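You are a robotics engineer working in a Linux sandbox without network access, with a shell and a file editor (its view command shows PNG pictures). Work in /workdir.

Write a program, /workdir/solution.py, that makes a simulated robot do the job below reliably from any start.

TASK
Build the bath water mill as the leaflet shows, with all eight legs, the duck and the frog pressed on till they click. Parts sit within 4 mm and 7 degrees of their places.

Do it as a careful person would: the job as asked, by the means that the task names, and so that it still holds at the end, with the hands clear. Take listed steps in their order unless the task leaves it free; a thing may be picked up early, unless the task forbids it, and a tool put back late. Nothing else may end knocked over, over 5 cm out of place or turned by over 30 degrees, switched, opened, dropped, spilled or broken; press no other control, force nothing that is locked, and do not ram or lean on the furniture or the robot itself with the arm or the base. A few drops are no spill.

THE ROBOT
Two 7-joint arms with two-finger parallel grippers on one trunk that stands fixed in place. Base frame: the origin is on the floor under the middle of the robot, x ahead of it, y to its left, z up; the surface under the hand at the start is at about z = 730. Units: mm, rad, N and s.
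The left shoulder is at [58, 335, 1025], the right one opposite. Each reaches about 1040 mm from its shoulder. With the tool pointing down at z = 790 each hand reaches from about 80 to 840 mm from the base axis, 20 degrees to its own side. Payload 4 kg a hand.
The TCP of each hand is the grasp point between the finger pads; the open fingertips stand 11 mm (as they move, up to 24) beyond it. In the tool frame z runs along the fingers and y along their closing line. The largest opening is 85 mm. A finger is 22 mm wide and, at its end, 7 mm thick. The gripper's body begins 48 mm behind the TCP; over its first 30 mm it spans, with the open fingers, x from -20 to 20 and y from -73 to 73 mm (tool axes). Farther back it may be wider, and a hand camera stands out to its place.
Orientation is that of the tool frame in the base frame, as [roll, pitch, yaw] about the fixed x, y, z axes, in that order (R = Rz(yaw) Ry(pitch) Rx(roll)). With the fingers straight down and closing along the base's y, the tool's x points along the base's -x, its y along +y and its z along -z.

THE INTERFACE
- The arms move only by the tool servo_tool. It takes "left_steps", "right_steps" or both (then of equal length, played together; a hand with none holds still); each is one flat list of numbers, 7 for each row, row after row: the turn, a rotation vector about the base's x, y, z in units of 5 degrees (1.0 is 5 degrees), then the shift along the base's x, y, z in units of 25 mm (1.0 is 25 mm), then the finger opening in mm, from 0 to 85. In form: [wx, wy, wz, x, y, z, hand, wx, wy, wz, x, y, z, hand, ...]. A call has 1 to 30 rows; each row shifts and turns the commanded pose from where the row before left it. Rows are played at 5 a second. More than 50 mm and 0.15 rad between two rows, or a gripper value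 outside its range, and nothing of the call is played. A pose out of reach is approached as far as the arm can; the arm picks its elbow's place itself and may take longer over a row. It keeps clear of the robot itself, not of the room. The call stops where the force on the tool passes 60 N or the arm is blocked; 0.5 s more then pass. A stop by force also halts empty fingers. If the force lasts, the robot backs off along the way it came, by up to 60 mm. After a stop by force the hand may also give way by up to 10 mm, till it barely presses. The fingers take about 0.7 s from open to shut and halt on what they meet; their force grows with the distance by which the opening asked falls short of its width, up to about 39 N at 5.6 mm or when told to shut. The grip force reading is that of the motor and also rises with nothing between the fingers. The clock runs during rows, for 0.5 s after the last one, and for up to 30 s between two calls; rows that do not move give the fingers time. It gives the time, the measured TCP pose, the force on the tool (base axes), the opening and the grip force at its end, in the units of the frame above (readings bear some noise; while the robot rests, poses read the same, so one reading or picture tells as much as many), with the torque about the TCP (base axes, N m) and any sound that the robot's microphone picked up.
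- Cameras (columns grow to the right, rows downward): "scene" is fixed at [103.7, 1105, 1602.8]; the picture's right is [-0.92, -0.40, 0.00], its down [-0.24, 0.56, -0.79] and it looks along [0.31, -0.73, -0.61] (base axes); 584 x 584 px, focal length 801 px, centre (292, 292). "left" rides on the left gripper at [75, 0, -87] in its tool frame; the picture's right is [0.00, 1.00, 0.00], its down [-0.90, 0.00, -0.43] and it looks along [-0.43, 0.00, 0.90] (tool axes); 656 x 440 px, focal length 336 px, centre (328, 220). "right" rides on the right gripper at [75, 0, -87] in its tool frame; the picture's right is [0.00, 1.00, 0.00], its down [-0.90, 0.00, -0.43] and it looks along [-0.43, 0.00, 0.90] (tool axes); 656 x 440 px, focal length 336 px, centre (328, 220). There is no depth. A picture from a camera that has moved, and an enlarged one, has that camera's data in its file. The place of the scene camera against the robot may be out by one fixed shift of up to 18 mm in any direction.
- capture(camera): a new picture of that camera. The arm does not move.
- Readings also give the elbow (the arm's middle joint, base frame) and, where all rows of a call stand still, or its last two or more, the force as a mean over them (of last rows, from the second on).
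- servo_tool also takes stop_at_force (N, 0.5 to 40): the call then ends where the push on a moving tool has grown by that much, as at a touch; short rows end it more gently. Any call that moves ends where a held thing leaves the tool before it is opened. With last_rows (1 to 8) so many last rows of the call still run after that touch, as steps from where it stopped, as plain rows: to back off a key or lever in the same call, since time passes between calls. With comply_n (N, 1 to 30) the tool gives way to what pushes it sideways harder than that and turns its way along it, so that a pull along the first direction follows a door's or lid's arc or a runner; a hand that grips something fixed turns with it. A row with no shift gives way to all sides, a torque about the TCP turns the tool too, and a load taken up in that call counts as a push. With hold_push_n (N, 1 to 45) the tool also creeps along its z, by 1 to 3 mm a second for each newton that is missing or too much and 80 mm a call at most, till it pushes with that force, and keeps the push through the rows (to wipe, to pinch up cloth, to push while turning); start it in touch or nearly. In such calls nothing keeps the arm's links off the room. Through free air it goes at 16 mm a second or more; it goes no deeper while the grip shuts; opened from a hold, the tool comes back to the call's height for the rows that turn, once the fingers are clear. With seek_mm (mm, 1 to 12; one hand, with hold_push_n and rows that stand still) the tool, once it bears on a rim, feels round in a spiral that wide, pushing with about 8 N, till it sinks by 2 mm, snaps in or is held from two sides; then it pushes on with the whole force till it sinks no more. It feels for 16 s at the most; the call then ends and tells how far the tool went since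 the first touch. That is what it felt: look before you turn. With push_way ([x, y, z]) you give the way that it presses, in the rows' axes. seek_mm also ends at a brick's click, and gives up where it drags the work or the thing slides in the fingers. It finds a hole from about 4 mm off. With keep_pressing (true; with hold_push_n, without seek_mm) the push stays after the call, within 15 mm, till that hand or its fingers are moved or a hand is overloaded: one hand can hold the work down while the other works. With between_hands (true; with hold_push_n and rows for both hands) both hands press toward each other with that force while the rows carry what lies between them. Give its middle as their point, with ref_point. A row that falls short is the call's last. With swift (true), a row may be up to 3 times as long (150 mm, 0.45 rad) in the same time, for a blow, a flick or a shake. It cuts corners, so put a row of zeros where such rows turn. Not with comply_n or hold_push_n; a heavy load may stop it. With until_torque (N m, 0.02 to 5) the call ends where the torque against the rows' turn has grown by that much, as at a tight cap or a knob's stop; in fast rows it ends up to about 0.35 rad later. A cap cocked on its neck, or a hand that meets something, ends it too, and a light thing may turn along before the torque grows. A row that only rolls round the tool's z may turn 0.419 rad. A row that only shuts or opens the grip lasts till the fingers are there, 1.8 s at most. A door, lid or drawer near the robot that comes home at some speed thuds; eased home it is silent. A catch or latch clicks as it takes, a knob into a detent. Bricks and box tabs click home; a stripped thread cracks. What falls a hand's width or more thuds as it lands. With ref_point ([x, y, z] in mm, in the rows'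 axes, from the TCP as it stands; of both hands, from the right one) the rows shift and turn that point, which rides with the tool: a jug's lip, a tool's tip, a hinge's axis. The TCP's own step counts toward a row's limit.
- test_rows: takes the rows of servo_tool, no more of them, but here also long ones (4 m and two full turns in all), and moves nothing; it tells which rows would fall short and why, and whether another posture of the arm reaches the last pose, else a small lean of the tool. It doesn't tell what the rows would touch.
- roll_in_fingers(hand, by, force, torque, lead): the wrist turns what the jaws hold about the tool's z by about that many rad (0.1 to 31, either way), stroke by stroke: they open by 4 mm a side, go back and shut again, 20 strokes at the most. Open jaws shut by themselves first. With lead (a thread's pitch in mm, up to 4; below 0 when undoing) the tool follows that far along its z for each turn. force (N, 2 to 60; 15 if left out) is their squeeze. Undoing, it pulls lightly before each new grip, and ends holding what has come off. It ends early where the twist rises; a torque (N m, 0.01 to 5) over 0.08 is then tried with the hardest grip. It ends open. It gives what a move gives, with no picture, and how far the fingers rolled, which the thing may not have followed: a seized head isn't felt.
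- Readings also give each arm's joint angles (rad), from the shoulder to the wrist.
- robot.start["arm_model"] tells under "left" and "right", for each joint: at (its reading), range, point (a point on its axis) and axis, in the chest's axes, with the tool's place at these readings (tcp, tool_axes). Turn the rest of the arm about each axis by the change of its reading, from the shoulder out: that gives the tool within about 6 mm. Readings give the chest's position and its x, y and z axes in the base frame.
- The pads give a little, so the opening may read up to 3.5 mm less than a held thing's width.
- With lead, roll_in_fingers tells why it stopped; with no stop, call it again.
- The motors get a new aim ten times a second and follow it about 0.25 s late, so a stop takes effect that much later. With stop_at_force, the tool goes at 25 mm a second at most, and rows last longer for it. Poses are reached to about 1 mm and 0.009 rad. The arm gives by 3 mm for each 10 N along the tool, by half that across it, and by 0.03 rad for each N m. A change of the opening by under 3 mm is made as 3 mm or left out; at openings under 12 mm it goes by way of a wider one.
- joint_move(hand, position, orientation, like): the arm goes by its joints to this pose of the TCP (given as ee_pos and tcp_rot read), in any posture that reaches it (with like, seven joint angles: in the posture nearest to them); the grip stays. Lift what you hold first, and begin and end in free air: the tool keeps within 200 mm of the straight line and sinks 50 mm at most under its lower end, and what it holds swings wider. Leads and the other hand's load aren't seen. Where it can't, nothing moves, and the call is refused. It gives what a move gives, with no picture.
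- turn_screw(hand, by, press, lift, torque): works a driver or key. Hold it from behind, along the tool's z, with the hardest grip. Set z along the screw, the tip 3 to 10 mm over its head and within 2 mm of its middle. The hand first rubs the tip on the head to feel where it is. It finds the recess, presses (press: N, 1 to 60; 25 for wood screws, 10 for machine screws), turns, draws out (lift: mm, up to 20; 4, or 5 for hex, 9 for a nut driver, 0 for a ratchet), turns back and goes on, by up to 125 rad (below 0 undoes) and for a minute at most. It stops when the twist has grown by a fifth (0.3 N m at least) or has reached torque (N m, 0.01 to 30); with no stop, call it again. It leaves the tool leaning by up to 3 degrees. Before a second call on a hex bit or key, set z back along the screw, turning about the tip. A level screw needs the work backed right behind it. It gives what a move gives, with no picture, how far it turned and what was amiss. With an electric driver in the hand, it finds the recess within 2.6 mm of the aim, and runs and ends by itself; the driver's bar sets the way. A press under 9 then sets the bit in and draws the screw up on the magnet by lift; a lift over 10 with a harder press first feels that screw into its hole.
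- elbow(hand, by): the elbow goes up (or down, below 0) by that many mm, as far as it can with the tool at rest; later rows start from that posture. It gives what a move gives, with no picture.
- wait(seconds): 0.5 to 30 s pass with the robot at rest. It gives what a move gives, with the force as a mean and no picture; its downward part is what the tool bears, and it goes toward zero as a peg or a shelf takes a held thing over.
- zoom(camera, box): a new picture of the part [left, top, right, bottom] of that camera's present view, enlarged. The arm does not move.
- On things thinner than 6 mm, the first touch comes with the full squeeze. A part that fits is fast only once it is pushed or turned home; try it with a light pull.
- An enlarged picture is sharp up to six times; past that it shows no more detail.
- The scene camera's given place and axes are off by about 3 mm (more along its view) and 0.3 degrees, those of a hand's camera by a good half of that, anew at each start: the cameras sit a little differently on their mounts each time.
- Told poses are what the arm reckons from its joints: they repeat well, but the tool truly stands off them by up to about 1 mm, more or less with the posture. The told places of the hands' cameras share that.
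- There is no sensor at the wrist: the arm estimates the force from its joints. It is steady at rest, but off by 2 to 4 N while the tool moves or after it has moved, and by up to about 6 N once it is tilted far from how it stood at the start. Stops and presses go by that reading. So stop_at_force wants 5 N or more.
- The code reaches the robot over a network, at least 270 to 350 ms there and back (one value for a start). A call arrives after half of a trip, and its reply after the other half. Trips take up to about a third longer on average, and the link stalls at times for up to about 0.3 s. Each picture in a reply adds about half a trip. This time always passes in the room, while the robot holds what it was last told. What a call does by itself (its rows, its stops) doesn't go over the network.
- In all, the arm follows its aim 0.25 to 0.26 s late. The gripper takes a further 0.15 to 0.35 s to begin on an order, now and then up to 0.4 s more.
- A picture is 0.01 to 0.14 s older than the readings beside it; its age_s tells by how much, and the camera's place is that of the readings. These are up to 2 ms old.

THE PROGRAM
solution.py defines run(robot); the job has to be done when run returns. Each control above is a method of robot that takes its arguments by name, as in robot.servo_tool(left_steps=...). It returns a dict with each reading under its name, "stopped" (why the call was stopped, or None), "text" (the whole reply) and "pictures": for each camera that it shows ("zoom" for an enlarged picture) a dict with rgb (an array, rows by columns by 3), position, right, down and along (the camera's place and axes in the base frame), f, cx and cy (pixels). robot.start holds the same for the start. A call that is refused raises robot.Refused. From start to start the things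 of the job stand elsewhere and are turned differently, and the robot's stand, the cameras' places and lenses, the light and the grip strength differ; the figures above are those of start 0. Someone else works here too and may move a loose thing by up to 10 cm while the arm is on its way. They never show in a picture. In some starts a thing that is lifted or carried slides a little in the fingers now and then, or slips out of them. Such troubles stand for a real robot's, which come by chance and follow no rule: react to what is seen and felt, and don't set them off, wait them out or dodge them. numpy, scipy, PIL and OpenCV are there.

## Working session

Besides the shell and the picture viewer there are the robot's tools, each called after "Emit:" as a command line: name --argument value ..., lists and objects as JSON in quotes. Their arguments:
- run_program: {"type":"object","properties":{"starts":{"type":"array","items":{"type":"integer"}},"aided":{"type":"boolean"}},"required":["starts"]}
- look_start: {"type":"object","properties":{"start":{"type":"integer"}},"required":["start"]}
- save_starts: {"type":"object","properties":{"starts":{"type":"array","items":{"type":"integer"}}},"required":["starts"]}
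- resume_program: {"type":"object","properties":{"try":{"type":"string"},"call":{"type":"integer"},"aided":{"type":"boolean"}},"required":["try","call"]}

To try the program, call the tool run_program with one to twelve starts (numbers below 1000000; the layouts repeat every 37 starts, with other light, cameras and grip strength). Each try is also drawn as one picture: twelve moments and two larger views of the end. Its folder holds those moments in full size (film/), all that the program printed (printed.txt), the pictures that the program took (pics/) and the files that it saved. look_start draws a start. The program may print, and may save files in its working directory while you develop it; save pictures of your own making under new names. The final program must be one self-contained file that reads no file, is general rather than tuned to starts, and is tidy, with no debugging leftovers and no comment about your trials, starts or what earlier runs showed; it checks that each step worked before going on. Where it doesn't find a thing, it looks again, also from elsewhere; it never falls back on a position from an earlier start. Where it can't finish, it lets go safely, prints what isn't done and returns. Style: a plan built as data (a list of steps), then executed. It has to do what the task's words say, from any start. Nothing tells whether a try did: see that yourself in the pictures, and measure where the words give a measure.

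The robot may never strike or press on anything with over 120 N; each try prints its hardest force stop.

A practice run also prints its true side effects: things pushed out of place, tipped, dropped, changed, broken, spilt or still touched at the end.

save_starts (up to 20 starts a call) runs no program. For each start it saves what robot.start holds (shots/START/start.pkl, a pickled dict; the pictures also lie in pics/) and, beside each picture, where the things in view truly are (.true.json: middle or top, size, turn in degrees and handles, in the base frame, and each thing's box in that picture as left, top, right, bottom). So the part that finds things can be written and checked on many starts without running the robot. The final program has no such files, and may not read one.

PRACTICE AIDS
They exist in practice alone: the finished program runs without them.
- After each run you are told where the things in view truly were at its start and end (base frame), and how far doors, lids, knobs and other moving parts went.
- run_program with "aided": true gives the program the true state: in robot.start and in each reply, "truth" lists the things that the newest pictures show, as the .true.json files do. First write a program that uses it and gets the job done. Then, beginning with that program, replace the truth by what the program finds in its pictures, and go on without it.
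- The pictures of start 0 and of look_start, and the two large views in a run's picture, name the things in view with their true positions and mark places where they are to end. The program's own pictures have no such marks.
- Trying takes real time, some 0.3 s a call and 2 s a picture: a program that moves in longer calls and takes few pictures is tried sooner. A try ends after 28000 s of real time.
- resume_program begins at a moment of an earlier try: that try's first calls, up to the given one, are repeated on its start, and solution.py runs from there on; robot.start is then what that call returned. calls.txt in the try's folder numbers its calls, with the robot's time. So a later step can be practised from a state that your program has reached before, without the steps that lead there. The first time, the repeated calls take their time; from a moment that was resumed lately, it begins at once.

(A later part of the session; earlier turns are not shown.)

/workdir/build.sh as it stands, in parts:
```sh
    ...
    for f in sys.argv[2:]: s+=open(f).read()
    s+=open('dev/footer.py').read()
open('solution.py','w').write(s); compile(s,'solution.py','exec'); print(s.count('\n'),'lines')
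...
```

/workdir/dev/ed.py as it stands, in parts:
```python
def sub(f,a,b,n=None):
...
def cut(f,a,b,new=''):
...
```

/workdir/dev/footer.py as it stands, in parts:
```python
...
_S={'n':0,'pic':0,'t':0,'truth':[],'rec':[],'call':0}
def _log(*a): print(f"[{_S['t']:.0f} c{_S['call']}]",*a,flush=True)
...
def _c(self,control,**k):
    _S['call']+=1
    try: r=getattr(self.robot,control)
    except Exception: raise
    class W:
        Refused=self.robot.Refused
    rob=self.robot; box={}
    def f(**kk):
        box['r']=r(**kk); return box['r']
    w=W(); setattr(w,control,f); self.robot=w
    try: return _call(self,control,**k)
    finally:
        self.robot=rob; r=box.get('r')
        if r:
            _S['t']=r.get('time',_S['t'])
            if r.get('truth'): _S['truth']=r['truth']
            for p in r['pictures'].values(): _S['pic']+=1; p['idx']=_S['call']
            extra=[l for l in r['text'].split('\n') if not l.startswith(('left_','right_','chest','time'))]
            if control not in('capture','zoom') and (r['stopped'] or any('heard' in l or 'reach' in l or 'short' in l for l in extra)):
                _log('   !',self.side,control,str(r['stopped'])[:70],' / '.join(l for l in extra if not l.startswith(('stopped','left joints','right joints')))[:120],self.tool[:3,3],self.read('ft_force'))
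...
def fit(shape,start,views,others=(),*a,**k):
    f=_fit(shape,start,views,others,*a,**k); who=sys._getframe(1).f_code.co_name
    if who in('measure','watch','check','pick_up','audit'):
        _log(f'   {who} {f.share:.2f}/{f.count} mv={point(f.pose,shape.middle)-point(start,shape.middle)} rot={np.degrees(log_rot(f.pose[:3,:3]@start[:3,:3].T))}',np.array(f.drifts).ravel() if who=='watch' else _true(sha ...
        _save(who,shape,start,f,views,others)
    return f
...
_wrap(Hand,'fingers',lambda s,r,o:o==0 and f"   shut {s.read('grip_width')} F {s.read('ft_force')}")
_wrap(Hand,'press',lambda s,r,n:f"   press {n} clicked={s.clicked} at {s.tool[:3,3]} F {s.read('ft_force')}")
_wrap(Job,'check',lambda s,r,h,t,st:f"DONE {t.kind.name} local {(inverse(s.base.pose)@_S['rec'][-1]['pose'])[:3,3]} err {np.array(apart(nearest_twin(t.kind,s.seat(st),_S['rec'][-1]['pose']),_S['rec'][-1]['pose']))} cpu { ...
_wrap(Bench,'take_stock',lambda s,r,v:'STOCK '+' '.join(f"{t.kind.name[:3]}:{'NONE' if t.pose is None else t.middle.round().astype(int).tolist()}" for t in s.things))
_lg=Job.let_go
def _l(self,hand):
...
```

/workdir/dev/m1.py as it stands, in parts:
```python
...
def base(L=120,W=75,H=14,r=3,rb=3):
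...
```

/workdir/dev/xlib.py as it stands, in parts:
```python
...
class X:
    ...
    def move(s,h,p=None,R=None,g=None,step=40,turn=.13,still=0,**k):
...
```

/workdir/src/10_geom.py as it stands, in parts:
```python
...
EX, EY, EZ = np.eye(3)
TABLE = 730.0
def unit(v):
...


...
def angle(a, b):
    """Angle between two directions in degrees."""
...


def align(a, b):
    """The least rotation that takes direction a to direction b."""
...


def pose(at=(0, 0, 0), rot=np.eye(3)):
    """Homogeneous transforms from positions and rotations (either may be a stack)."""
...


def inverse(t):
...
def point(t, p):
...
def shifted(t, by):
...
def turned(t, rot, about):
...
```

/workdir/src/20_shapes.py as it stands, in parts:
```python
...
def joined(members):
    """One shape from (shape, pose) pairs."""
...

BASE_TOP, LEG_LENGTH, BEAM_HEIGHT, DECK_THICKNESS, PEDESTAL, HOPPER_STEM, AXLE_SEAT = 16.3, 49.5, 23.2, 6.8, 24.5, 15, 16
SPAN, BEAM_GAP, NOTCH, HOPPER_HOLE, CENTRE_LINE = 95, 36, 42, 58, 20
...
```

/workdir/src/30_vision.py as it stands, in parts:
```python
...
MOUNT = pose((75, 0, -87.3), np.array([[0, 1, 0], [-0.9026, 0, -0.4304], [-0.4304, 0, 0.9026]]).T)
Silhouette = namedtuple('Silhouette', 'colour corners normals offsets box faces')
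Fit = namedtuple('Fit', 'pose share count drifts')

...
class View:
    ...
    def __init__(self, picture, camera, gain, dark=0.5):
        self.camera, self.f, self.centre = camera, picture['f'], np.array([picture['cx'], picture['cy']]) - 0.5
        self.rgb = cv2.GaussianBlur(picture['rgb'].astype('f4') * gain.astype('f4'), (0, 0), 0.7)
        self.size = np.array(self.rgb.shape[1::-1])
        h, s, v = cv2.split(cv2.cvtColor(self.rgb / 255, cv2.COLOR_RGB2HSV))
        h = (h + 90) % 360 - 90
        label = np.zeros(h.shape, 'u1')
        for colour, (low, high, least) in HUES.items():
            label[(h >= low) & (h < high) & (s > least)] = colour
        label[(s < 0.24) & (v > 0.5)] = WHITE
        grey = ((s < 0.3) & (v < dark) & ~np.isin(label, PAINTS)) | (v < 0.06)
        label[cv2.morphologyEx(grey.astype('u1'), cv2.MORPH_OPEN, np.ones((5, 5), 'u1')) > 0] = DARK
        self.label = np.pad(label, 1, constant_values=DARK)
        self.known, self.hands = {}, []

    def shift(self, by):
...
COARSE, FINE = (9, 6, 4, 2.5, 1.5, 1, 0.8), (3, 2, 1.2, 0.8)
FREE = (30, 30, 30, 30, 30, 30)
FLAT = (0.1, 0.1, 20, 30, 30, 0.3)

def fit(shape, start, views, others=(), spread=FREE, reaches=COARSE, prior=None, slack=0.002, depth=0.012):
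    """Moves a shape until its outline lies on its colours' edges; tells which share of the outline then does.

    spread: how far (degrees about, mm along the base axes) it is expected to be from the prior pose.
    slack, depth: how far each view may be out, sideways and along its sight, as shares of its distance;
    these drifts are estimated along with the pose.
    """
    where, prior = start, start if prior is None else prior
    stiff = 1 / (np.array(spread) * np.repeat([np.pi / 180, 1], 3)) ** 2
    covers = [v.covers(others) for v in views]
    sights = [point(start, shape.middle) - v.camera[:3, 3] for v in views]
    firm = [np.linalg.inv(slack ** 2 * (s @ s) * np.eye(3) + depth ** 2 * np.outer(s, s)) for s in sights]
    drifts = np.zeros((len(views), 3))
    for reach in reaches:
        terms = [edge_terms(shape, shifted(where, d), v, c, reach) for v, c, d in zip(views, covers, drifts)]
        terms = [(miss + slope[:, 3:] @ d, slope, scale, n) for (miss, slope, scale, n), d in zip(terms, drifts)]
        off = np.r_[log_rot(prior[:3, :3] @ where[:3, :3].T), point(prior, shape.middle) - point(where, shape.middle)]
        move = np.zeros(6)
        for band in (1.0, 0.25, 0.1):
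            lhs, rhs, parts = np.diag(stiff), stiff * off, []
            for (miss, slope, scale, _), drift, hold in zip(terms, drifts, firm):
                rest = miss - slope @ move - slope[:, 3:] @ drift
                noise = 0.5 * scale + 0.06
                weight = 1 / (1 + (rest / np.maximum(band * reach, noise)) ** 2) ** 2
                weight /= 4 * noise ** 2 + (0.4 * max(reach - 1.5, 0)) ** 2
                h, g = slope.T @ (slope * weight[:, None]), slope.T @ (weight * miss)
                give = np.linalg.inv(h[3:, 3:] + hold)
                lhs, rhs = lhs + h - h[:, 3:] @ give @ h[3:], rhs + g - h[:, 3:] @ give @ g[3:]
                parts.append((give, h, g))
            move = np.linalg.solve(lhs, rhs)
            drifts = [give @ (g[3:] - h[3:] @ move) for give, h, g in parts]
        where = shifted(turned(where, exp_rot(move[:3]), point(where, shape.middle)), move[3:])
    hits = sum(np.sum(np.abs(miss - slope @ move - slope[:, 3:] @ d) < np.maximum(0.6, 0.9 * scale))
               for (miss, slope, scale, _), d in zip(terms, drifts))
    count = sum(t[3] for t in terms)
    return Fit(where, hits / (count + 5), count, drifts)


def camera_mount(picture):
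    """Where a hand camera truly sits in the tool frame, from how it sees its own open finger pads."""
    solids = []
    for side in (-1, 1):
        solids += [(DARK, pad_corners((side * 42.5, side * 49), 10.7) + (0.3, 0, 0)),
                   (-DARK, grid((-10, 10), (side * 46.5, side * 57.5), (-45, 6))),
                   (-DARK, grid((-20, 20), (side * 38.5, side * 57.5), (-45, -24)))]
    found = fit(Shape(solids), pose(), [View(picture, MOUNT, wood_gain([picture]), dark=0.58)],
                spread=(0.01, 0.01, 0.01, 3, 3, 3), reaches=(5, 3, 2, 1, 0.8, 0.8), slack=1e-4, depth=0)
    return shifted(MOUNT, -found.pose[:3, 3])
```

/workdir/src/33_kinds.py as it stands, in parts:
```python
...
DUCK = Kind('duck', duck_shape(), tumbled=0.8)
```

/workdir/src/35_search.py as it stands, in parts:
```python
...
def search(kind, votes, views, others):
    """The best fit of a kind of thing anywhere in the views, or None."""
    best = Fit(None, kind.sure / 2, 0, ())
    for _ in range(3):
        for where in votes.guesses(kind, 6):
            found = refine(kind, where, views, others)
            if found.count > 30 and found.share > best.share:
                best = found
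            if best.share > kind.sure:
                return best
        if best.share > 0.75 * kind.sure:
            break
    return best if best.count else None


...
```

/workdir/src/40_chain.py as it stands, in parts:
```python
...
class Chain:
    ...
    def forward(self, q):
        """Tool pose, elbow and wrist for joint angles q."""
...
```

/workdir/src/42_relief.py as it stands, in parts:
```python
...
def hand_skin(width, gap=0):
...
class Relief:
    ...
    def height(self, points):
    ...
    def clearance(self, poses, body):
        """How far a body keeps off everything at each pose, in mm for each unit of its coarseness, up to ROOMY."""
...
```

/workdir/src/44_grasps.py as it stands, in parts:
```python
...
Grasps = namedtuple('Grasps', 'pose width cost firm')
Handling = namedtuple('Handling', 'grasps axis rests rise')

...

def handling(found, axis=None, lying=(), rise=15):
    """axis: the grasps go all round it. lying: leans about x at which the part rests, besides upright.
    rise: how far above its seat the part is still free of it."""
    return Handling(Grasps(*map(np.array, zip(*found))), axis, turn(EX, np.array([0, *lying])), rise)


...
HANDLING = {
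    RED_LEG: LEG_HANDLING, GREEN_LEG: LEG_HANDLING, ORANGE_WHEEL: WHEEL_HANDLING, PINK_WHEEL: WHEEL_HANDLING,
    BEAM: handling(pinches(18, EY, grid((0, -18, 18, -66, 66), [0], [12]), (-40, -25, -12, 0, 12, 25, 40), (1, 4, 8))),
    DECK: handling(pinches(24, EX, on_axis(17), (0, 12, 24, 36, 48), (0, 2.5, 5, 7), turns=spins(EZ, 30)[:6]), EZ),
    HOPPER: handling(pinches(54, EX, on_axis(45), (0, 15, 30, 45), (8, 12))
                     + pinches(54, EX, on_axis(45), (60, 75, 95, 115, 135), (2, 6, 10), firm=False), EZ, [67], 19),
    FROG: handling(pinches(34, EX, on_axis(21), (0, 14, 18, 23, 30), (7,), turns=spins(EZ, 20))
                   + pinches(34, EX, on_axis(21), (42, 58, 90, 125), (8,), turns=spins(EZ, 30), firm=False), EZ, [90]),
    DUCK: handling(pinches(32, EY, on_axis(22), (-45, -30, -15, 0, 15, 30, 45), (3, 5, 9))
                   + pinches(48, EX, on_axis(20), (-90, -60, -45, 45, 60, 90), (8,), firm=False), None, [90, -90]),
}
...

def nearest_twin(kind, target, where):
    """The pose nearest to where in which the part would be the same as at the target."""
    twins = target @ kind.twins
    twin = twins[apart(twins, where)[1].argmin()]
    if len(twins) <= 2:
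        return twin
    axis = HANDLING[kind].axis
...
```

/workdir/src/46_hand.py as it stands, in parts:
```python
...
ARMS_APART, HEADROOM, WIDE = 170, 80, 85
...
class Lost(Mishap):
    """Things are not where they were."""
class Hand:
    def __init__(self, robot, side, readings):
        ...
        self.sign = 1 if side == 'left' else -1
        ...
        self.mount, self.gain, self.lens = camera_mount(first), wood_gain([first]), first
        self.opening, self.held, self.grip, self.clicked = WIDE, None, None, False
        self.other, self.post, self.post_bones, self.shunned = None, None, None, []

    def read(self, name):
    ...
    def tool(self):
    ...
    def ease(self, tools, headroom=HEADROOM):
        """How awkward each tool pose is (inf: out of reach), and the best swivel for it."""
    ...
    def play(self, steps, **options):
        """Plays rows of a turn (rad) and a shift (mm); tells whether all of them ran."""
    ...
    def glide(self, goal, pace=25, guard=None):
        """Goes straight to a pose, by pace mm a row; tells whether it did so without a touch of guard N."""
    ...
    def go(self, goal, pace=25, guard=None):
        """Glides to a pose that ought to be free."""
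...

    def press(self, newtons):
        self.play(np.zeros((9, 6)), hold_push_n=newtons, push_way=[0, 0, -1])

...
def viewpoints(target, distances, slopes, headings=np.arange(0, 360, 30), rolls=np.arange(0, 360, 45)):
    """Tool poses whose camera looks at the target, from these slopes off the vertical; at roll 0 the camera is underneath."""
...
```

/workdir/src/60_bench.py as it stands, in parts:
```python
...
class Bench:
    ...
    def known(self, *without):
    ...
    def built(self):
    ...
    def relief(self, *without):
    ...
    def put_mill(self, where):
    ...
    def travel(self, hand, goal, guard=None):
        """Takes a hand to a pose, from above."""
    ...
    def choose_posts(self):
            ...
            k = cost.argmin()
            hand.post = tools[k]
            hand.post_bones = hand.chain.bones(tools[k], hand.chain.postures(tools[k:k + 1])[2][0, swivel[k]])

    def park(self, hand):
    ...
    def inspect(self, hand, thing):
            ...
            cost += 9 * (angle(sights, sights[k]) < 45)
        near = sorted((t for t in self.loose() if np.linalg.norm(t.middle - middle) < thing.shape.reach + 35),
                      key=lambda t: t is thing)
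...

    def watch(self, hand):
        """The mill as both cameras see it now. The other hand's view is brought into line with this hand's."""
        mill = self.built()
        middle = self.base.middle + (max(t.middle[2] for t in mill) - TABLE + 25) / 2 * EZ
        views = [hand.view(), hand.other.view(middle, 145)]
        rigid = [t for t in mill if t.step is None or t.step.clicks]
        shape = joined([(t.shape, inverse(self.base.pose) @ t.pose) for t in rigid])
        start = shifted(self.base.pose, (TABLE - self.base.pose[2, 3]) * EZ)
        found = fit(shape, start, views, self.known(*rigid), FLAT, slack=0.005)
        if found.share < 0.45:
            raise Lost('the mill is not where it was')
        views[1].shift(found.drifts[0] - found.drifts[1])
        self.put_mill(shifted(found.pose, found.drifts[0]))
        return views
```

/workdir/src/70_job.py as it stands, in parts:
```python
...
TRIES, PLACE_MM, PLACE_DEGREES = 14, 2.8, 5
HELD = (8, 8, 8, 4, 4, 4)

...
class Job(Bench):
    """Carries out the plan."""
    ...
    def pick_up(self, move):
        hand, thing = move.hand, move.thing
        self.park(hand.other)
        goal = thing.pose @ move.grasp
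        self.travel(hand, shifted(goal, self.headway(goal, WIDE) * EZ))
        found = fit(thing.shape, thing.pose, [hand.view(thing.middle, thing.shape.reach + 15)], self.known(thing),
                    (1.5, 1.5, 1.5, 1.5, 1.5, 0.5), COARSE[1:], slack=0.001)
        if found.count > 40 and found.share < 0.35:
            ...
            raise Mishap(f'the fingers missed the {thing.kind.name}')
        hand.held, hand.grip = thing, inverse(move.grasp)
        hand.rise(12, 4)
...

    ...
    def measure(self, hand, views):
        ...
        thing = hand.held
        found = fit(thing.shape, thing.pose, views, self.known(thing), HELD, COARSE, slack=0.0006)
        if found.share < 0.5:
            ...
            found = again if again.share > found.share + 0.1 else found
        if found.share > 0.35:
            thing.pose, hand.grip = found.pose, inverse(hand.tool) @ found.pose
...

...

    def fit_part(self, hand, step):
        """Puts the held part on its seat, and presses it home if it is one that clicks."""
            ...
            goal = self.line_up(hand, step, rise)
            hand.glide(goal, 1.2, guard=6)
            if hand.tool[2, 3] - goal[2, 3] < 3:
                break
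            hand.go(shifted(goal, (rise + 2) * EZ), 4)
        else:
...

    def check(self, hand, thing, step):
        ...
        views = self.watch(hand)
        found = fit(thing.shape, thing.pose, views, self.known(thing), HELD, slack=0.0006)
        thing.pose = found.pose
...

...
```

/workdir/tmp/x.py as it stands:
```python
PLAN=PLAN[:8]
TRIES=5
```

View /workdir/tmp/a.png

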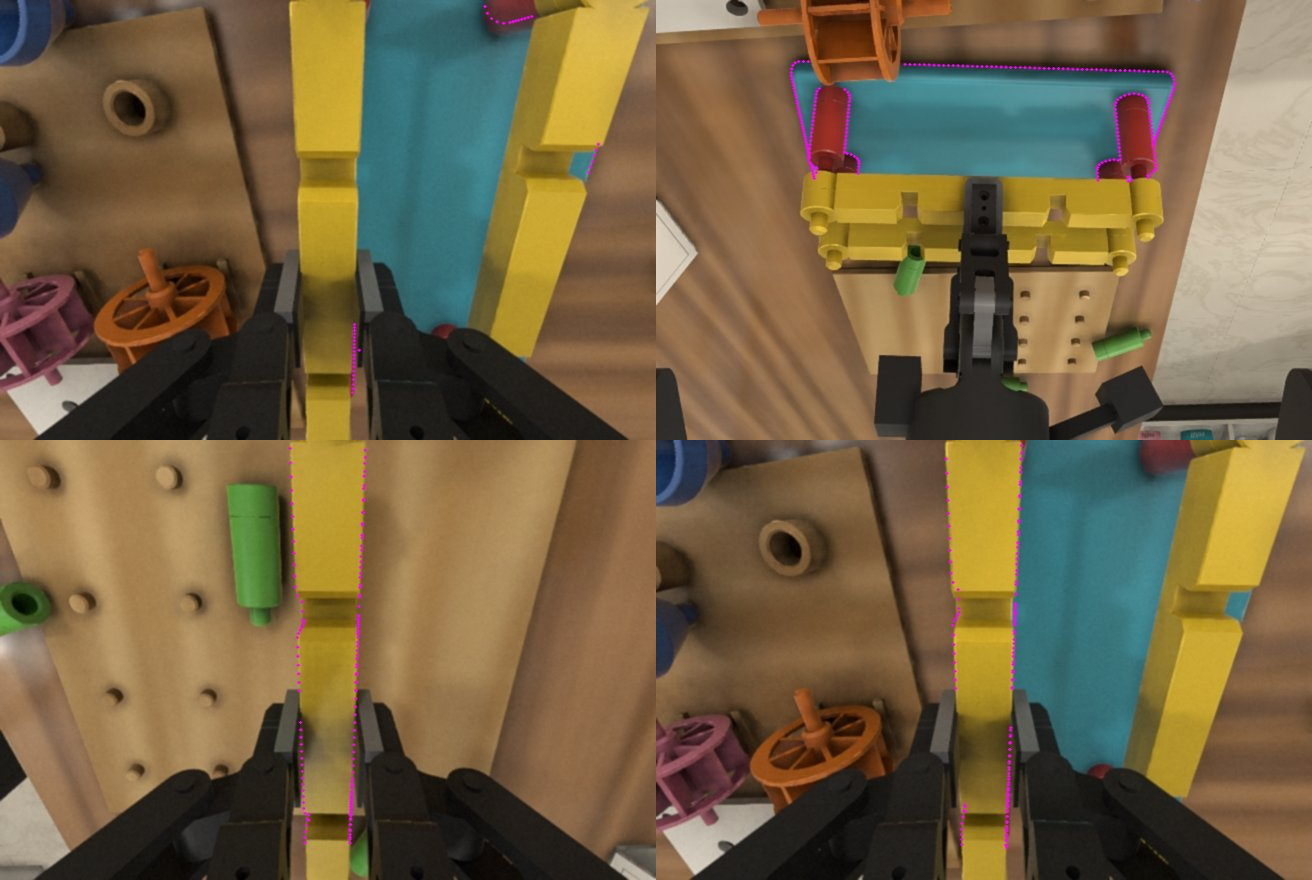

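```bash
cd /workdir; python - <<'E'
import sys; sys.path.insert(0,'dev')
from ed import *
sub('src/30_vision.py',"'pose share count drifts'","'pose share count drifts doubts', defaults=((), ())")
sub('src/30_vision.py',"self.known, self.hands = {}, []","self.known, self.hands, self.doubt = {}, [], None")
cut('src/30_vision.py','def fit(shape','    drifts = np.zeros','''def fit(shape, start, views, others=(), spread=FREE, reaches=COARSE, prior=None, axes=np.eye(3), slack=0.8, depth=0.012):
    """Moves a shape until its outline lies on its colours' edges; tells which share of the outline then does.

    spread: how far (degrees about, mm along the axes) it is expected to be from the prior pose.
    slack, depth: how far each view may be out, in mm (unless it has a doubt of its own) and along its sight, as a
    share of the distance. These drifts are estimated along with the pose; doubts are their covariances.
    """
    where, prior, axes = start, start if prior is None else prior, np.kron(np.eye(2), axes)
    stiff = axes @ np.diag(1 / (np.array(spread) * np.repeat([np.pi / 180, 1], 3)) ** 2) @ axes.T
    covers = [v.covers(others) for v in views]
    sights = [depth * (point(start, shape.middle) - v.camera[:3, 3]) for v in views]
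    firm = [np.linalg.inv((mm ** 2 * np.eye(3) if v.doubt is None else v.doubt) + np.outer(s, s))
            for v, s, mm in zip(views, sights, np.broadcast_to(slack, len(views)))]
''')
sub('src/30_vision.py','lhs, rhs, parts = np.diag(stiff), stiff * off, []','lhs, rhs, parts = stiff, stiff @ off, []')
sub('src/30_vision.py','count, drifts)','count, drifts, [give for give, _, _ in parts])')
sub('src/30_vision.py','slack=1e-4, depth=0)','slack=0.01, depth=0)')
sub('src/35_search.py','Fit(None, kind.sure / 2, 0, ())','Fit(None, kind.sure / 2, 0)')
s=open('src/60_bench.py').read(); s=s[:s.index('    def watch(')]+'''    def watch(self, hand):
        """The mill as this hand's camera and that of the other, at its post, see it; both views are brought into
        line. While the hand is empty it has the better view, and sets the other camera's bias."""
        mill, observer = self.built(), hand.other
        middle = self.base.middle + (max(t.middle[2] for t in mill) - TABLE + 25) / 2 * EZ
        views = [hand.view(), observer.view(middle, 145)]
        views[1].shift(0 if observer.bias is None else observer.bias)
        rigid = [t for t in mill if t.step is None or t.step.clicks]
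        shape, others = joined([(t.shape, inverse(self.base.pose) @ t.pose) for t in rigid]), self.known(*rigid)
        start = shifted(self.base.pose, (TABLE - self.base.pose[2, 3]) * EZ)
        found = fit(shape, start, views[1:], others, FLAT)
        if hand.held is None:
            found = fit(shape, found.pose, views, others, FLAT, COARSE[1:], slack=(0.5, 3 if observer.bias is None else 1))
        else:
            found = fit(shape, found.pose, views, others, FLAT, FINE, slack=(0.7, 0.4), depth=0.004)
        if found.share < 0.45:
            raise Lost('the mill is not where it was')
        views[1].shift(found.drifts[0] - found.drifts[1])
        for view, doubt in zip(views, found.doubts):
            view.doubt = doubt + 0.15 ** 2 * np.eye(3)
        if hand.held is None:
            observer.bias = (0 if observer.bias is None else observer.bias) + found.drifts[0] - found.drifts[1]
        self.put_mill(shifted(found.pose, found.drifts[0]))
        return views

    def face(self, hand, tools, extra=0):
        """Goes to the handiest of some viewpoints; tells which."""
        cost, swivel = hand.ease(tools, 0)
        cost += np.where(self.relief().clearance(shifted(tools, -25 * EZ), hand_skin(WIDE)) > 4, extra, np.inf)
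        postures = hand.chain.postures(tools)[0][np.arange(len(tools)), swivel]
        k = np.argmin(cost + 0.6 * np.abs(postures - hand.read('joint angles')).max(1))
        self.park(hand.other)
        self.travel(hand, tools[k])
        return k

    def look_at_mill(self, hand):
        self.face(hand, viewpoints(self.base.middle + 30 * EZ, (290, 350), (15, 30)))
        return self.watch(hand)


'''
open('src/60_bench.py','w').write(s)
cut('src/60_bench.py','        self.park(hand.other)\n        middle, relief, views','        near = sorted','''        middle, views = thing.middle, []
        tools = viewpoints(middle, [190 + thing.shape.reach], (26, 38))
        sights = unit((tools @ MOUNT)[:, :3, 3] - middle)
        rays = middle + sights[:, None] * np.arange(20, 200, 6)[:, None]
        cost = 4.0 * (self.relief(thing).height(rays) > rays[..., 2]).any(1)
        for _ in range(2):
            k = self.face(hand, tools, cost)
            views.append(hand.view(middle, thing.shape.reach + 35))
            cost += 9 * (angle(sights, sights[k]) < 45)
''')
sub('src/60_bench.py','            hand.post = tools[k]\n','            hand.post, hand.bias = tools[k], None\n')
sub('src/46_hand.py','self.other, self.post, self.post_bones, self.shunned = None, None, None, []','self.other, self.post, self.post_bones, self.bias, self.shunned = None, None, None, None, []')
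sub('src/46_hand.py','self.opening, self.held, self.grip, self.clicked = WIDE, None, None, False','self.opening, self.held, self.grip, self.first_grip, self.clicked = WIDE, None, None, None, False')
sub('src/70_job.py','''        self.park(hand.other)
        goal = thing.pose @ move.grasp
''','''        self.park(hand.other)
        if move.rest is None and hand.other.bias is None:
            self.look_at_mill(hand)
        goal = thing.pose @ move.grasp
''')
sub('src/70_job.py','COARSE[1:], slack=0.001)','COARSE[1:], slack=0.2)')
sub('src/70_job.py','hand.held, hand.grip = thing, inverse(move.grasp)','''hand.held, hand.grip = thing, pinched(thing.kind, inverse(hand.tool) @ thing.pose, inverse(move.grasp))
        hand.first_grip = hand.grip''')
cut('src/70_job.py','''        found = fit(thing.shape, thing.pose, views, self.known(thing), HELD, COARSE''','''        if found.share > 0.35:''','''        others, prior, axes = self.known(thing), hand.tool @ hand.first_grip, hand.tool[:3, :3]
        spread = (0.7, 1.5, 0.7, 1.5, 0.6, 1.5) if HANDLING[thing.kind].flat else (3, 3, 3, 1.5, 1, 1.5)
        found = fit(thing.shape, thing.pose, views, others, spread, COARSE, prior, axes, 0.2, 0.005)
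        slid = fit(thing.shape, thing.pose, views, others, np.multiply(spread, (1, 12, 1, 8, 1, 8)), (14, *COARSE), prior, axes, 0.2, 0.005)
        if slid.share > found.share + 0.12:
            found, hand.first_grip = slid, inverse(hand.tool) @ slid.pose
''')
sub('src/70_job.py','HELD, slack=0.0006)','HELD, depth=0.005)')
sub('src/70_job.py','HELD = (8, 8, 8, 4, 4, 4)','HELD = (3, 3, 3, 2, 2, 2)')
cut('src/70_job.py','''            hand.glide(goal, 1.2, guard=6)''','''            hand.go(shifted(goal, (rise + 2)''','''            if self.slide_on(hand, goal):
                break
''')
sub('src/70_job.py','''    def fit_part(''','''    def slide_on(self, hand, goal):
        """Lowers the held part till it is seated, feeling for the way in if it catches; tells whether it is."""
        hand.glide(goal, 1.2, guard=6)
        for options in ({}, {'seek_mm': 2.5}):
            if hand.tool[2, 3] - goal[2, 3] > 2.5 and not hand.clicked:
                hand.press(10, **options)
        return hand.tool[2, 3] - goal[2, 3] <= 2.5 or hand.clicked

    def fit_part(''')
sub('src/46_hand.py','''    def press(self, newtons):
        self.play(np.zeros((9, 6)), hold_push_n=newtons, push_way=[0, 0, -1])''','''    def press(self, newtons, **options):
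        self.play(np.zeros((9, 6)), hold_push_n=newtons, push_way=[0, 0, -1], **options)''')
sub('src/44_grasps.py',"'grasps axis rests rise'","'grasps axis rests rise flat'")
sub('src/44_grasps.py',"rise=15):","rise=15, flat=True):")
sub('src/44_grasps.py','''is still free of it."""''','''is still free of it. flat: the pads square it up."""''')
sub('src/44_grasps.py',"*lying])), rise)","*lying])), rise, flat)")
sub('src/44_grasps.py',"firm=False), EZ, [90]),\n    DUCK","firm=False), EZ, [90], flat=False),\n    DUCK")
sub('src/44_grasps.py',"None, [90, -90]),","None, [90, -90], flat=False),")
sub('src/44_grasps.py','def nearest_twin','''def pinched(kind, grip, meant):
    """A part's pose in the tool frame once the fingers have centred it and squared it up as the grasp meant."""
    where = grip
    if HANDLING[kind].flat:
        axis = HANDLING[kind].axis
        side = meant[1, :3]
        if axis is not None and abs(side @ axis) < 0.5:
            along = grip[:3, :3] @ axis
            where = turned(grip, align(along, along * (1, 0, 1)), 20 * EZ)
        else:
            where = turned(grip, align(grip[:3, :3] @ side, EY), 20 * EZ)
    return shifted(where, (point(meant, kind.shape.middle) - point(where, kind.shape.middle)) * EY)


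def nearest_twin''')
sub('src/20_shapes.py','= 16.3, 49.5, 23.2,','= 16.5, 49.8, 23.2,')
sub('dev/footer.py',"lambda s,r,n:f\"   press {n}","lambda s,r,n,**k:f\"   press {n} {k}")
sub('dev/footer.py',"""    if who in('measure','watch','check','pick_up','audit'):
""","""    if who=='watch' and len(views)==1: return f
    if who=='measure' and a[1][0]==14:
        if f.share<_S['sh']+.12: return f
        who='measureSLID'
    _S['sh']=f.share
    if who in('measure','measureSLID','watch','check','pick_up','audit'):
""")
sub('dev/footer.py',"_lg=Job.let_go","""_sw=Hand.swing
def _s(self,q):
    try: _sw(self,q)
    except Mishap: _log('   swing',self.side,self.read('joint angles').round(2).tolist(),'->',q.round(2).tolist(),self.tool[:3,3],self.chain.forward(q)[0][:3,3]); raise
Hand.swing=_s
_lg=Job.let_go""")
sub('dev/footer.py',"or any('heard' in l","or 'seek_mm' in k or any('heard' in l")
E
sed -n '160,172p' runs/011_start0/calls.txt; printf "TRIES=5\n" > tmp/x.py; ./build.sh dev tmp/x.py
```

```text
160 291.2 s servo_tool
161 292.7 s servo_tool
162 294.7 s servo_tool
163 296.9 s servo_tool
164 299.0 s servo_tool
165 302.7 s joint_move
166 305.9 s joint_move
167 309.2 s joint_move
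168 310.2 s servo_tool
1772 lines
```

Emit:
run_program --starts '[0,1,2,3]' --aided true

```text
start 0: the program ran to its end; ended at 389 s after 188 calls; force stops 0; side effects: wm low1 is still touched; picture: runs/012_start0/film.png
truly, at the start (base frame, mm): water mill base middle [593.0, 100.0, 744.0], turned -157.0 degrees; yellow notched beam middle [610.0, 370.0, 755.0], turned -90.0 degrees; yellow notched beam middle [681.0, 356.0, 755.0], turned -79.0 degrees; orange paddle wheel middle [612.0, -122.0, 774.0], turned -87.0 degrees; pink paddle wheel middle [617.0, -229.0, 774.0], turned -87.0 degrees; white mill deck middle [721.0, -200.0, 764.0], turned -87.0 degrees; blue mill hopper middle [433.0, -86.0, 751.0], turned 45.0 degrees; blue mill hopper middle [431.0, -197.0, 751.0], turned -64.0 degrees; red mill leg middle [437.0, 319.0, 744.0], turned 136.0 degrees; green mill leg middle [427.0, 527.0, 741.0], turned -47.0 degrees; red mill leg middle [571.0, 521.0, 742.0], turned -152.0 degrees; green mill leg middle [570.0, 327.0, 749.0], turned 167.0 degrees; red mill leg middle [485.0, 342.0, 768.0], turned -90.0 degrees; green mill leg middle [501.0, 413.0, 748.0], turned 171.0 degrees; red mill leg middle [407.0, 396.0, 741.0], turned 48.0 degrees; green mill leg middle [411.0, 351.0, 740.0], turned -141.0 degrees
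truly, at the end (base frame, mm): water mill base middle [443.0, 482.0, 1110.0], turned 28.0 degrees; yellow notched beam middle [610.0, 372.0, 755.0], turned -91.0 degrees; yellow notched beam middle [681.0, 357.0, 755.0], turned -79.0 degrees; orange paddle wheel middle [612.0, -122.0, 774.0], turned -87.0 degrees; pink paddle wheel middle [617.0, -229.0, 774.0], turned -87.0 degrees; white mill deck middle [721.0, -200.0, 764.0], turned -87.0 degrees; blue mill hopper middle [433.0, -86.0, 751.0], turned 45.0 degrees; blue mill hopper middle [431.0, -197.0, 751.0], turned -64.0 degrees; red mill leg middle [436.0, 320.0, 744.0], turned 139.0 degrees; green mill leg middle [427.0, 527.0, 741.0], turned -47.0 degrees; red mill leg middle [369.0, 421.0, 1143.0], turned -179.0 degrees; green mill leg middle [570.0, 329.0, 749.0], turned 167.0 degrees; red mill leg middle [335.0, 484.0, 1151.0], turned 12.0 degrees; green mill leg middle [502.0, 415.0, 749.0], turned 171.0 degrees; red mill leg middle [407.0, 396.0, 741.0], turned 48.0 degrees; green mill leg middle [411.0, 353.0, 740.0], turned -140.0 degrees
1 done; Step 2: the red leg is not home. Step 2: the mill is not where it was. Step 2: the left hand fell short. Step 2: the left hand fell short. Step 2: the left hand fell short. Stopped: the red leg would not go on. [389 c188] END real 256

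start 1: the program ran to its end; ended at 1449 s after 818 calls; force stops 0; side effects: none; picture: runs/012_start1/film.png
truly, at the start (base frame, mm): water mill base middle [550.0, -61.0, 744.0], turned 172.0 degrees; yellow notched beam middle [603.0, 259.0, 755.0], turned -94.0 degrees; yellow notched beam middle [668.0, 255.0, 755.0], turned -94.0 degrees; orange paddle wheel middle [600.0, -227.0, 774.0], turned -90.0 degrees; pink paddle wheel middle [600.0, -334.0, 774.0], turned -90.0 degrees; white mill deck middle [705.0, -310.0, 764.0], turned -90.0 degrees; blue mill hopper middle [425.0, -255.0, 756.0], turned 14.0 degrees; blue mill hopper middle [507.0, -311.0, 764.0], turned -5.0 degrees; red mill leg middle [457.0, 327.0, 748.0], turned -95.0 degrees; green mill leg middle [573.0, 311.0, 748.0], turned -5.0 degrees; red mill leg middle [515.0, 285.0, 748.0], turned -30.0 degrees; green mill leg middle [431.0, 292.0, 744.0], turned -70.0 degrees; red mill leg middle [492.0, 378.0, 748.0], turned 41.0 degrees; green mill leg middle [565.0, 418.0, 740.0], turned 166.0 degrees; red mill leg middle [457.0, 152.0, 748.0], turned -69.0 degrees; green mill leg middle [628.0, 116.0, 745.0], turned -28.0 degrees
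truly, at the end (base frame, mm): water mill base middle [548.0, -61.0, 744.0], turned 173.0 degrees; yellow notched beam middle [542.0, -117.0, 813.0], turned 173.0 degrees; yellow notched beam middle [551.0, -45.0, 813.0], turned -7.0 degrees; orange paddle wheel middle [589.0, -86.0, 812.0], turned -7.0 degrees; pink paddle wheel middle [504.0, -75.0, 812.0], turned -7.0 degrees; white mill deck middle [547.0, -81.0, 888.0], turned -7.0 degrees; blue mill hopper middle [489.0, -73.0, 887.0], turned -13.0 degrees; blue mill hopper middle [605.0, -89.0, 887.0], turned -47.0 degrees; red mill leg middle [447.0, -105.0, 777.0], turned -91.0 degrees; green mill leg middle [456.0, -33.0, 851.0], turned 34.0 degrees; red mill leg middle [456.0, -33.0, 777.0], turned -163.0 degrees; green mill leg middle [636.0, -129.0, 851.0], turned 156.0 degrees; red mill leg middle [636.0, -129.0, 777.0], turned -176.0 degrees; green mill leg middle [447.0, -105.0, 851.0], turned 179.0 degrees; red mill leg middle [645.0, -57.0, 777.0], turned 149.0 degrees; green mill leg middle [645.0, -57.0, 851.0], turned -96.0 degrees
17 done; Step 8: no free way for the right hand. [1449 c818] END real 797

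start 2: the program ran to its end; ended at 1890 s after 1092 calls; force stops 0; side effects: none; picture: runs/012_start2/film.png
truly, at the start (base frame, mm): water mill base middle [595.0, 42.0, 744.0], turned 7.0 degrees; yellow notched beam middle [627.0, 340.0, 755.0], turned -83.0 degrees; yellow notched beam middle [681.0, 343.0, 755.0], turned 92.0 degrees; orange paddle wheel middle [611.0, -184.0, 774.0], turned -100.0 degrees; pink paddle wheel middle [593.0, -290.0, 774.0], turned -100.0 degrees; white mill deck middle [701.0, -283.0, 764.0], turned -100.0 degrees; blue mill hopper middle [442.0, -122.0, 756.0], turned 77.0 degrees; blue mill hopper middle [442.0, -222.0, 764.0], turned 1.0 degrees; red mill leg middle [479.0, 314.0, 748.0], turned -32.0 degrees; green mill leg middle [545.0, 449.0, 748.0], turned 22.0 degrees; red mill leg middle [534.0, 409.0, 748.0], turned 25.0 degrees; green mill leg middle [534.0, 332.0, 749.0], turned 58.0 degrees; red mill leg middle [501.0, 466.0, 746.0], turned 45.0 degrees; green mill leg middle [465.0, 404.0, 748.0], turned -19.0 degrees; red mill leg middle [520.0, 260.0, 749.0], turned 60.0 degrees; green mill leg middle [548.0, 219.0, 749.0], turned -83.0 degrees
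truly, at the end (base frame, mm): water mill base middle [595.0, 43.0, 744.0], turned 7.0 degrees; yellow notched beam middle [597.0, 27.0, 813.0], turned 7.0 degrees; yellow notched beam middle [590.0, 98.0, 813.0], turned -173.0 degrees; orange paddle wheel middle [551.0, 56.0, 812.0], turned -173.0 degrees; pink paddle wheel middle [637.0, 67.0, 812.0], turned 6.0 degrees; white mill deck middle [593.0, 62.0, 888.0], turned 6.0 degrees; blue mill hopper middle [650.0, 69.0, 887.0], turned 42.0 degrees; blue mill hopper middle [536.0, 56.0, 887.0], turned -94.0 degrees; red mill leg middle [692.0, 38.0, 777.0], turned 78.0 degrees; green mill leg middle [692.0, 37.0, 851.0], turned -169.0 degrees; red mill leg middle [503.0, 16.0, 777.0], turned 85.0 degrees; green mill leg middle [495.0, 88.0, 851.0], turned 72.0 degrees; red mill leg middle [495.0, 88.0, 777.0], turned 42.0 degrees; green mill leg middle [684.0, 109.0, 851.0], turned -170.0 degrees; green mill leg middle [503.0, 16.0, 851.0], turned -89.0 degrees; yellow duck figure middle [682.0, -190.0, 754.0], turned 40.0 degrees
16 done; Step 3: the beam is not home. Step 3: the beam is not home. Step 5: the left hand fell short. Stopped: the duck would not go on. [1890 c1092] END real 999

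start 3: the program ran to its end; ended at 1600 s after 890 calls; force stops 0; side effects: none; picture: runs/012_start3/film.png
truly, at the start (base frame, mm): water mill base middle [523.0, 73.0, 744.0], turned -88.0 degrees; yellow notched beam middle [510.0, 370.0, 755.0], turned -90.0 degrees; yellow notched beam middle [580.0, 436.0, 755.0], turned -75.0 degrees; orange paddle wheel middle [520.0, -134.0, 774.0], turned -89.0 degrees; pink paddle wheel middle [522.0, -241.0, 774.0], turned -89.0 degrees; white mill deck middle [627.0, -214.0, 764.0], turned -89.0 degrees; blue mill hopper middle [341.0, -102.0, 756.0], turned -29.0 degrees; blue mill hopper middle [426.0, -175.0, 764.0], turned 170.0 degrees; red mill leg middle [468.0, 387.0, 748.0], turned 108.0 degrees; green mill leg middle [459.0, 447.0, 748.0], turned -9.0 degrees; red mill leg middle [514.0, 569.0, 741.0], turned 71.0 degrees; green mill leg middle [361.0, 491.0, 748.0], turned 30.0 degrees; red mill leg middle [479.0, 559.0, 741.0], turned 52.0 degrees; green mill leg middle [407.0, 403.0, 749.0], turned 174.0 degrees; red mill leg middle [439.0, 254.0, 748.0], turned 27.0 degrees; green mill leg middle [355.0, 253.0, 748.0], turned 80.0 degrees
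truly, at the end (base frame, mm): water mill base middle [523.0, 73.0, 744.0], turned -88.0 degrees; yellow notched beam middle [579.0, 75.0, 813.0], turned -88.0 degrees; yellow notched beam middle [507.0, 72.0, 813.0], turned 92.0 degrees; orange paddle wheel middle [542.0, 116.0, 812.0], turned 92.0 degrees; pink paddle wheel middle [544.0, 30.0, 812.0], turned 92.0 degrees; white mill deck middle [544.0, 74.0, 888.0], turned -88.0 degrees; blue mill hopper middle [545.0, 16.0, 887.0], turned 26.0 degrees; blue mill hopper middle [541.0, 131.0, 887.0], turned -23.0 degrees; red mill leg middle [504.0, 168.0, 777.0], turned 111.0 degrees; green mill leg middle [504.0, 167.0, 851.0], turned 78.0 degrees; red mill leg middle [576.0, 170.0, 777.0], turned -157.0 degrees; green mill leg middle [576.0, 170.0, 851.0], turned 71.0 degrees; red mill leg middle [510.0, -22.0, 777.0], turned 84.0 degrees; green mill leg middle [510.0, -23.0, 851.0], turned 69.0 degrees; red mill leg middle [582.0, -20.0, 777.0], turned 166.0 degrees; green mill leg middle [582.0, -20.0, 851.0], turned 179.0 degrees
17 done; Step 2: the left hand fell short. [1600 c890] END real 861
```

```bash
cd /workdir; ls; ls runs | tail -20; wc -l src/*; cat dev/lg.sh; cat build.sh
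```

```text
build.sh
dev
old
ortho.py
pics
runs
sheet.py
shots
solution.py
src
start0
stats.py
tmp
005_start0
006_start23
007_start0
008_start0
009_start0
009_start1
009_start2
009_start3
009_start4
009_start5
009_start6
009_start7
009_start8
010_start0
011_start0
011_start1
012_start0
012_start1
012_start2
012_start3
   97 src/10_geom.py
  175 src/20_shapes.py
  243 src/30_vision.py
   51 src/33_kinds.py
  159 src/35_search.py
   66 src/40_chain.py
   64 src/42_relief.py
   79 src/44_grasps.py
  150 src/46_hand.py
   99 src/50_planner.py
  230 src/60_bench.py
  264 src/70_job.py
 1677 total
#!/bin/bash
# lg.sh run from to  (call numbers) [grep -v pattern]
f=$(ls -d /workdir/runs/$1*)/log.txt
awk -v a=$2 -v b=$3 '{ if (match($0,/ c[0-9]+\]/)) c=substr($0,RSTART+2,RLENGTH-3)+0; if (c>=a && c<=b) print }' $f | grep -Ev "${4:-^$}" | sed -E 's/^\[[0-9]+ c([0-9]+)\] */\1 /; s/true\[[^]]*\] //; s/\[ +/[/g; s/ +/ /g; s/\. / /g; s/\.\]/]/g; s/stopped in row ([0-9]+) \([a-z]+ hand\): the force on the tool changed by[^[]*/touch row \1 /' | cut -c1-${W:-170}
#!/bin/bash
# build.sh [dev [extra.py]]
cd /workdir
python - "$@" <<'P'
import glob,sys
s=''.join(open(f).read().rstrip('\n')+'\n\n\n' for f in sorted(glob.glob('src/*.py'))).rstrip('\n')+'\n'
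if len(sys.argv)>1:
    for f in sys.argv[2:]: s+=open(f).read()
    s+=open('dev/footer.py').read()
open('solution.py','w').write(s); compile(s,'solution.py','exec'); print(s.count('\n'),'lines')
P
```

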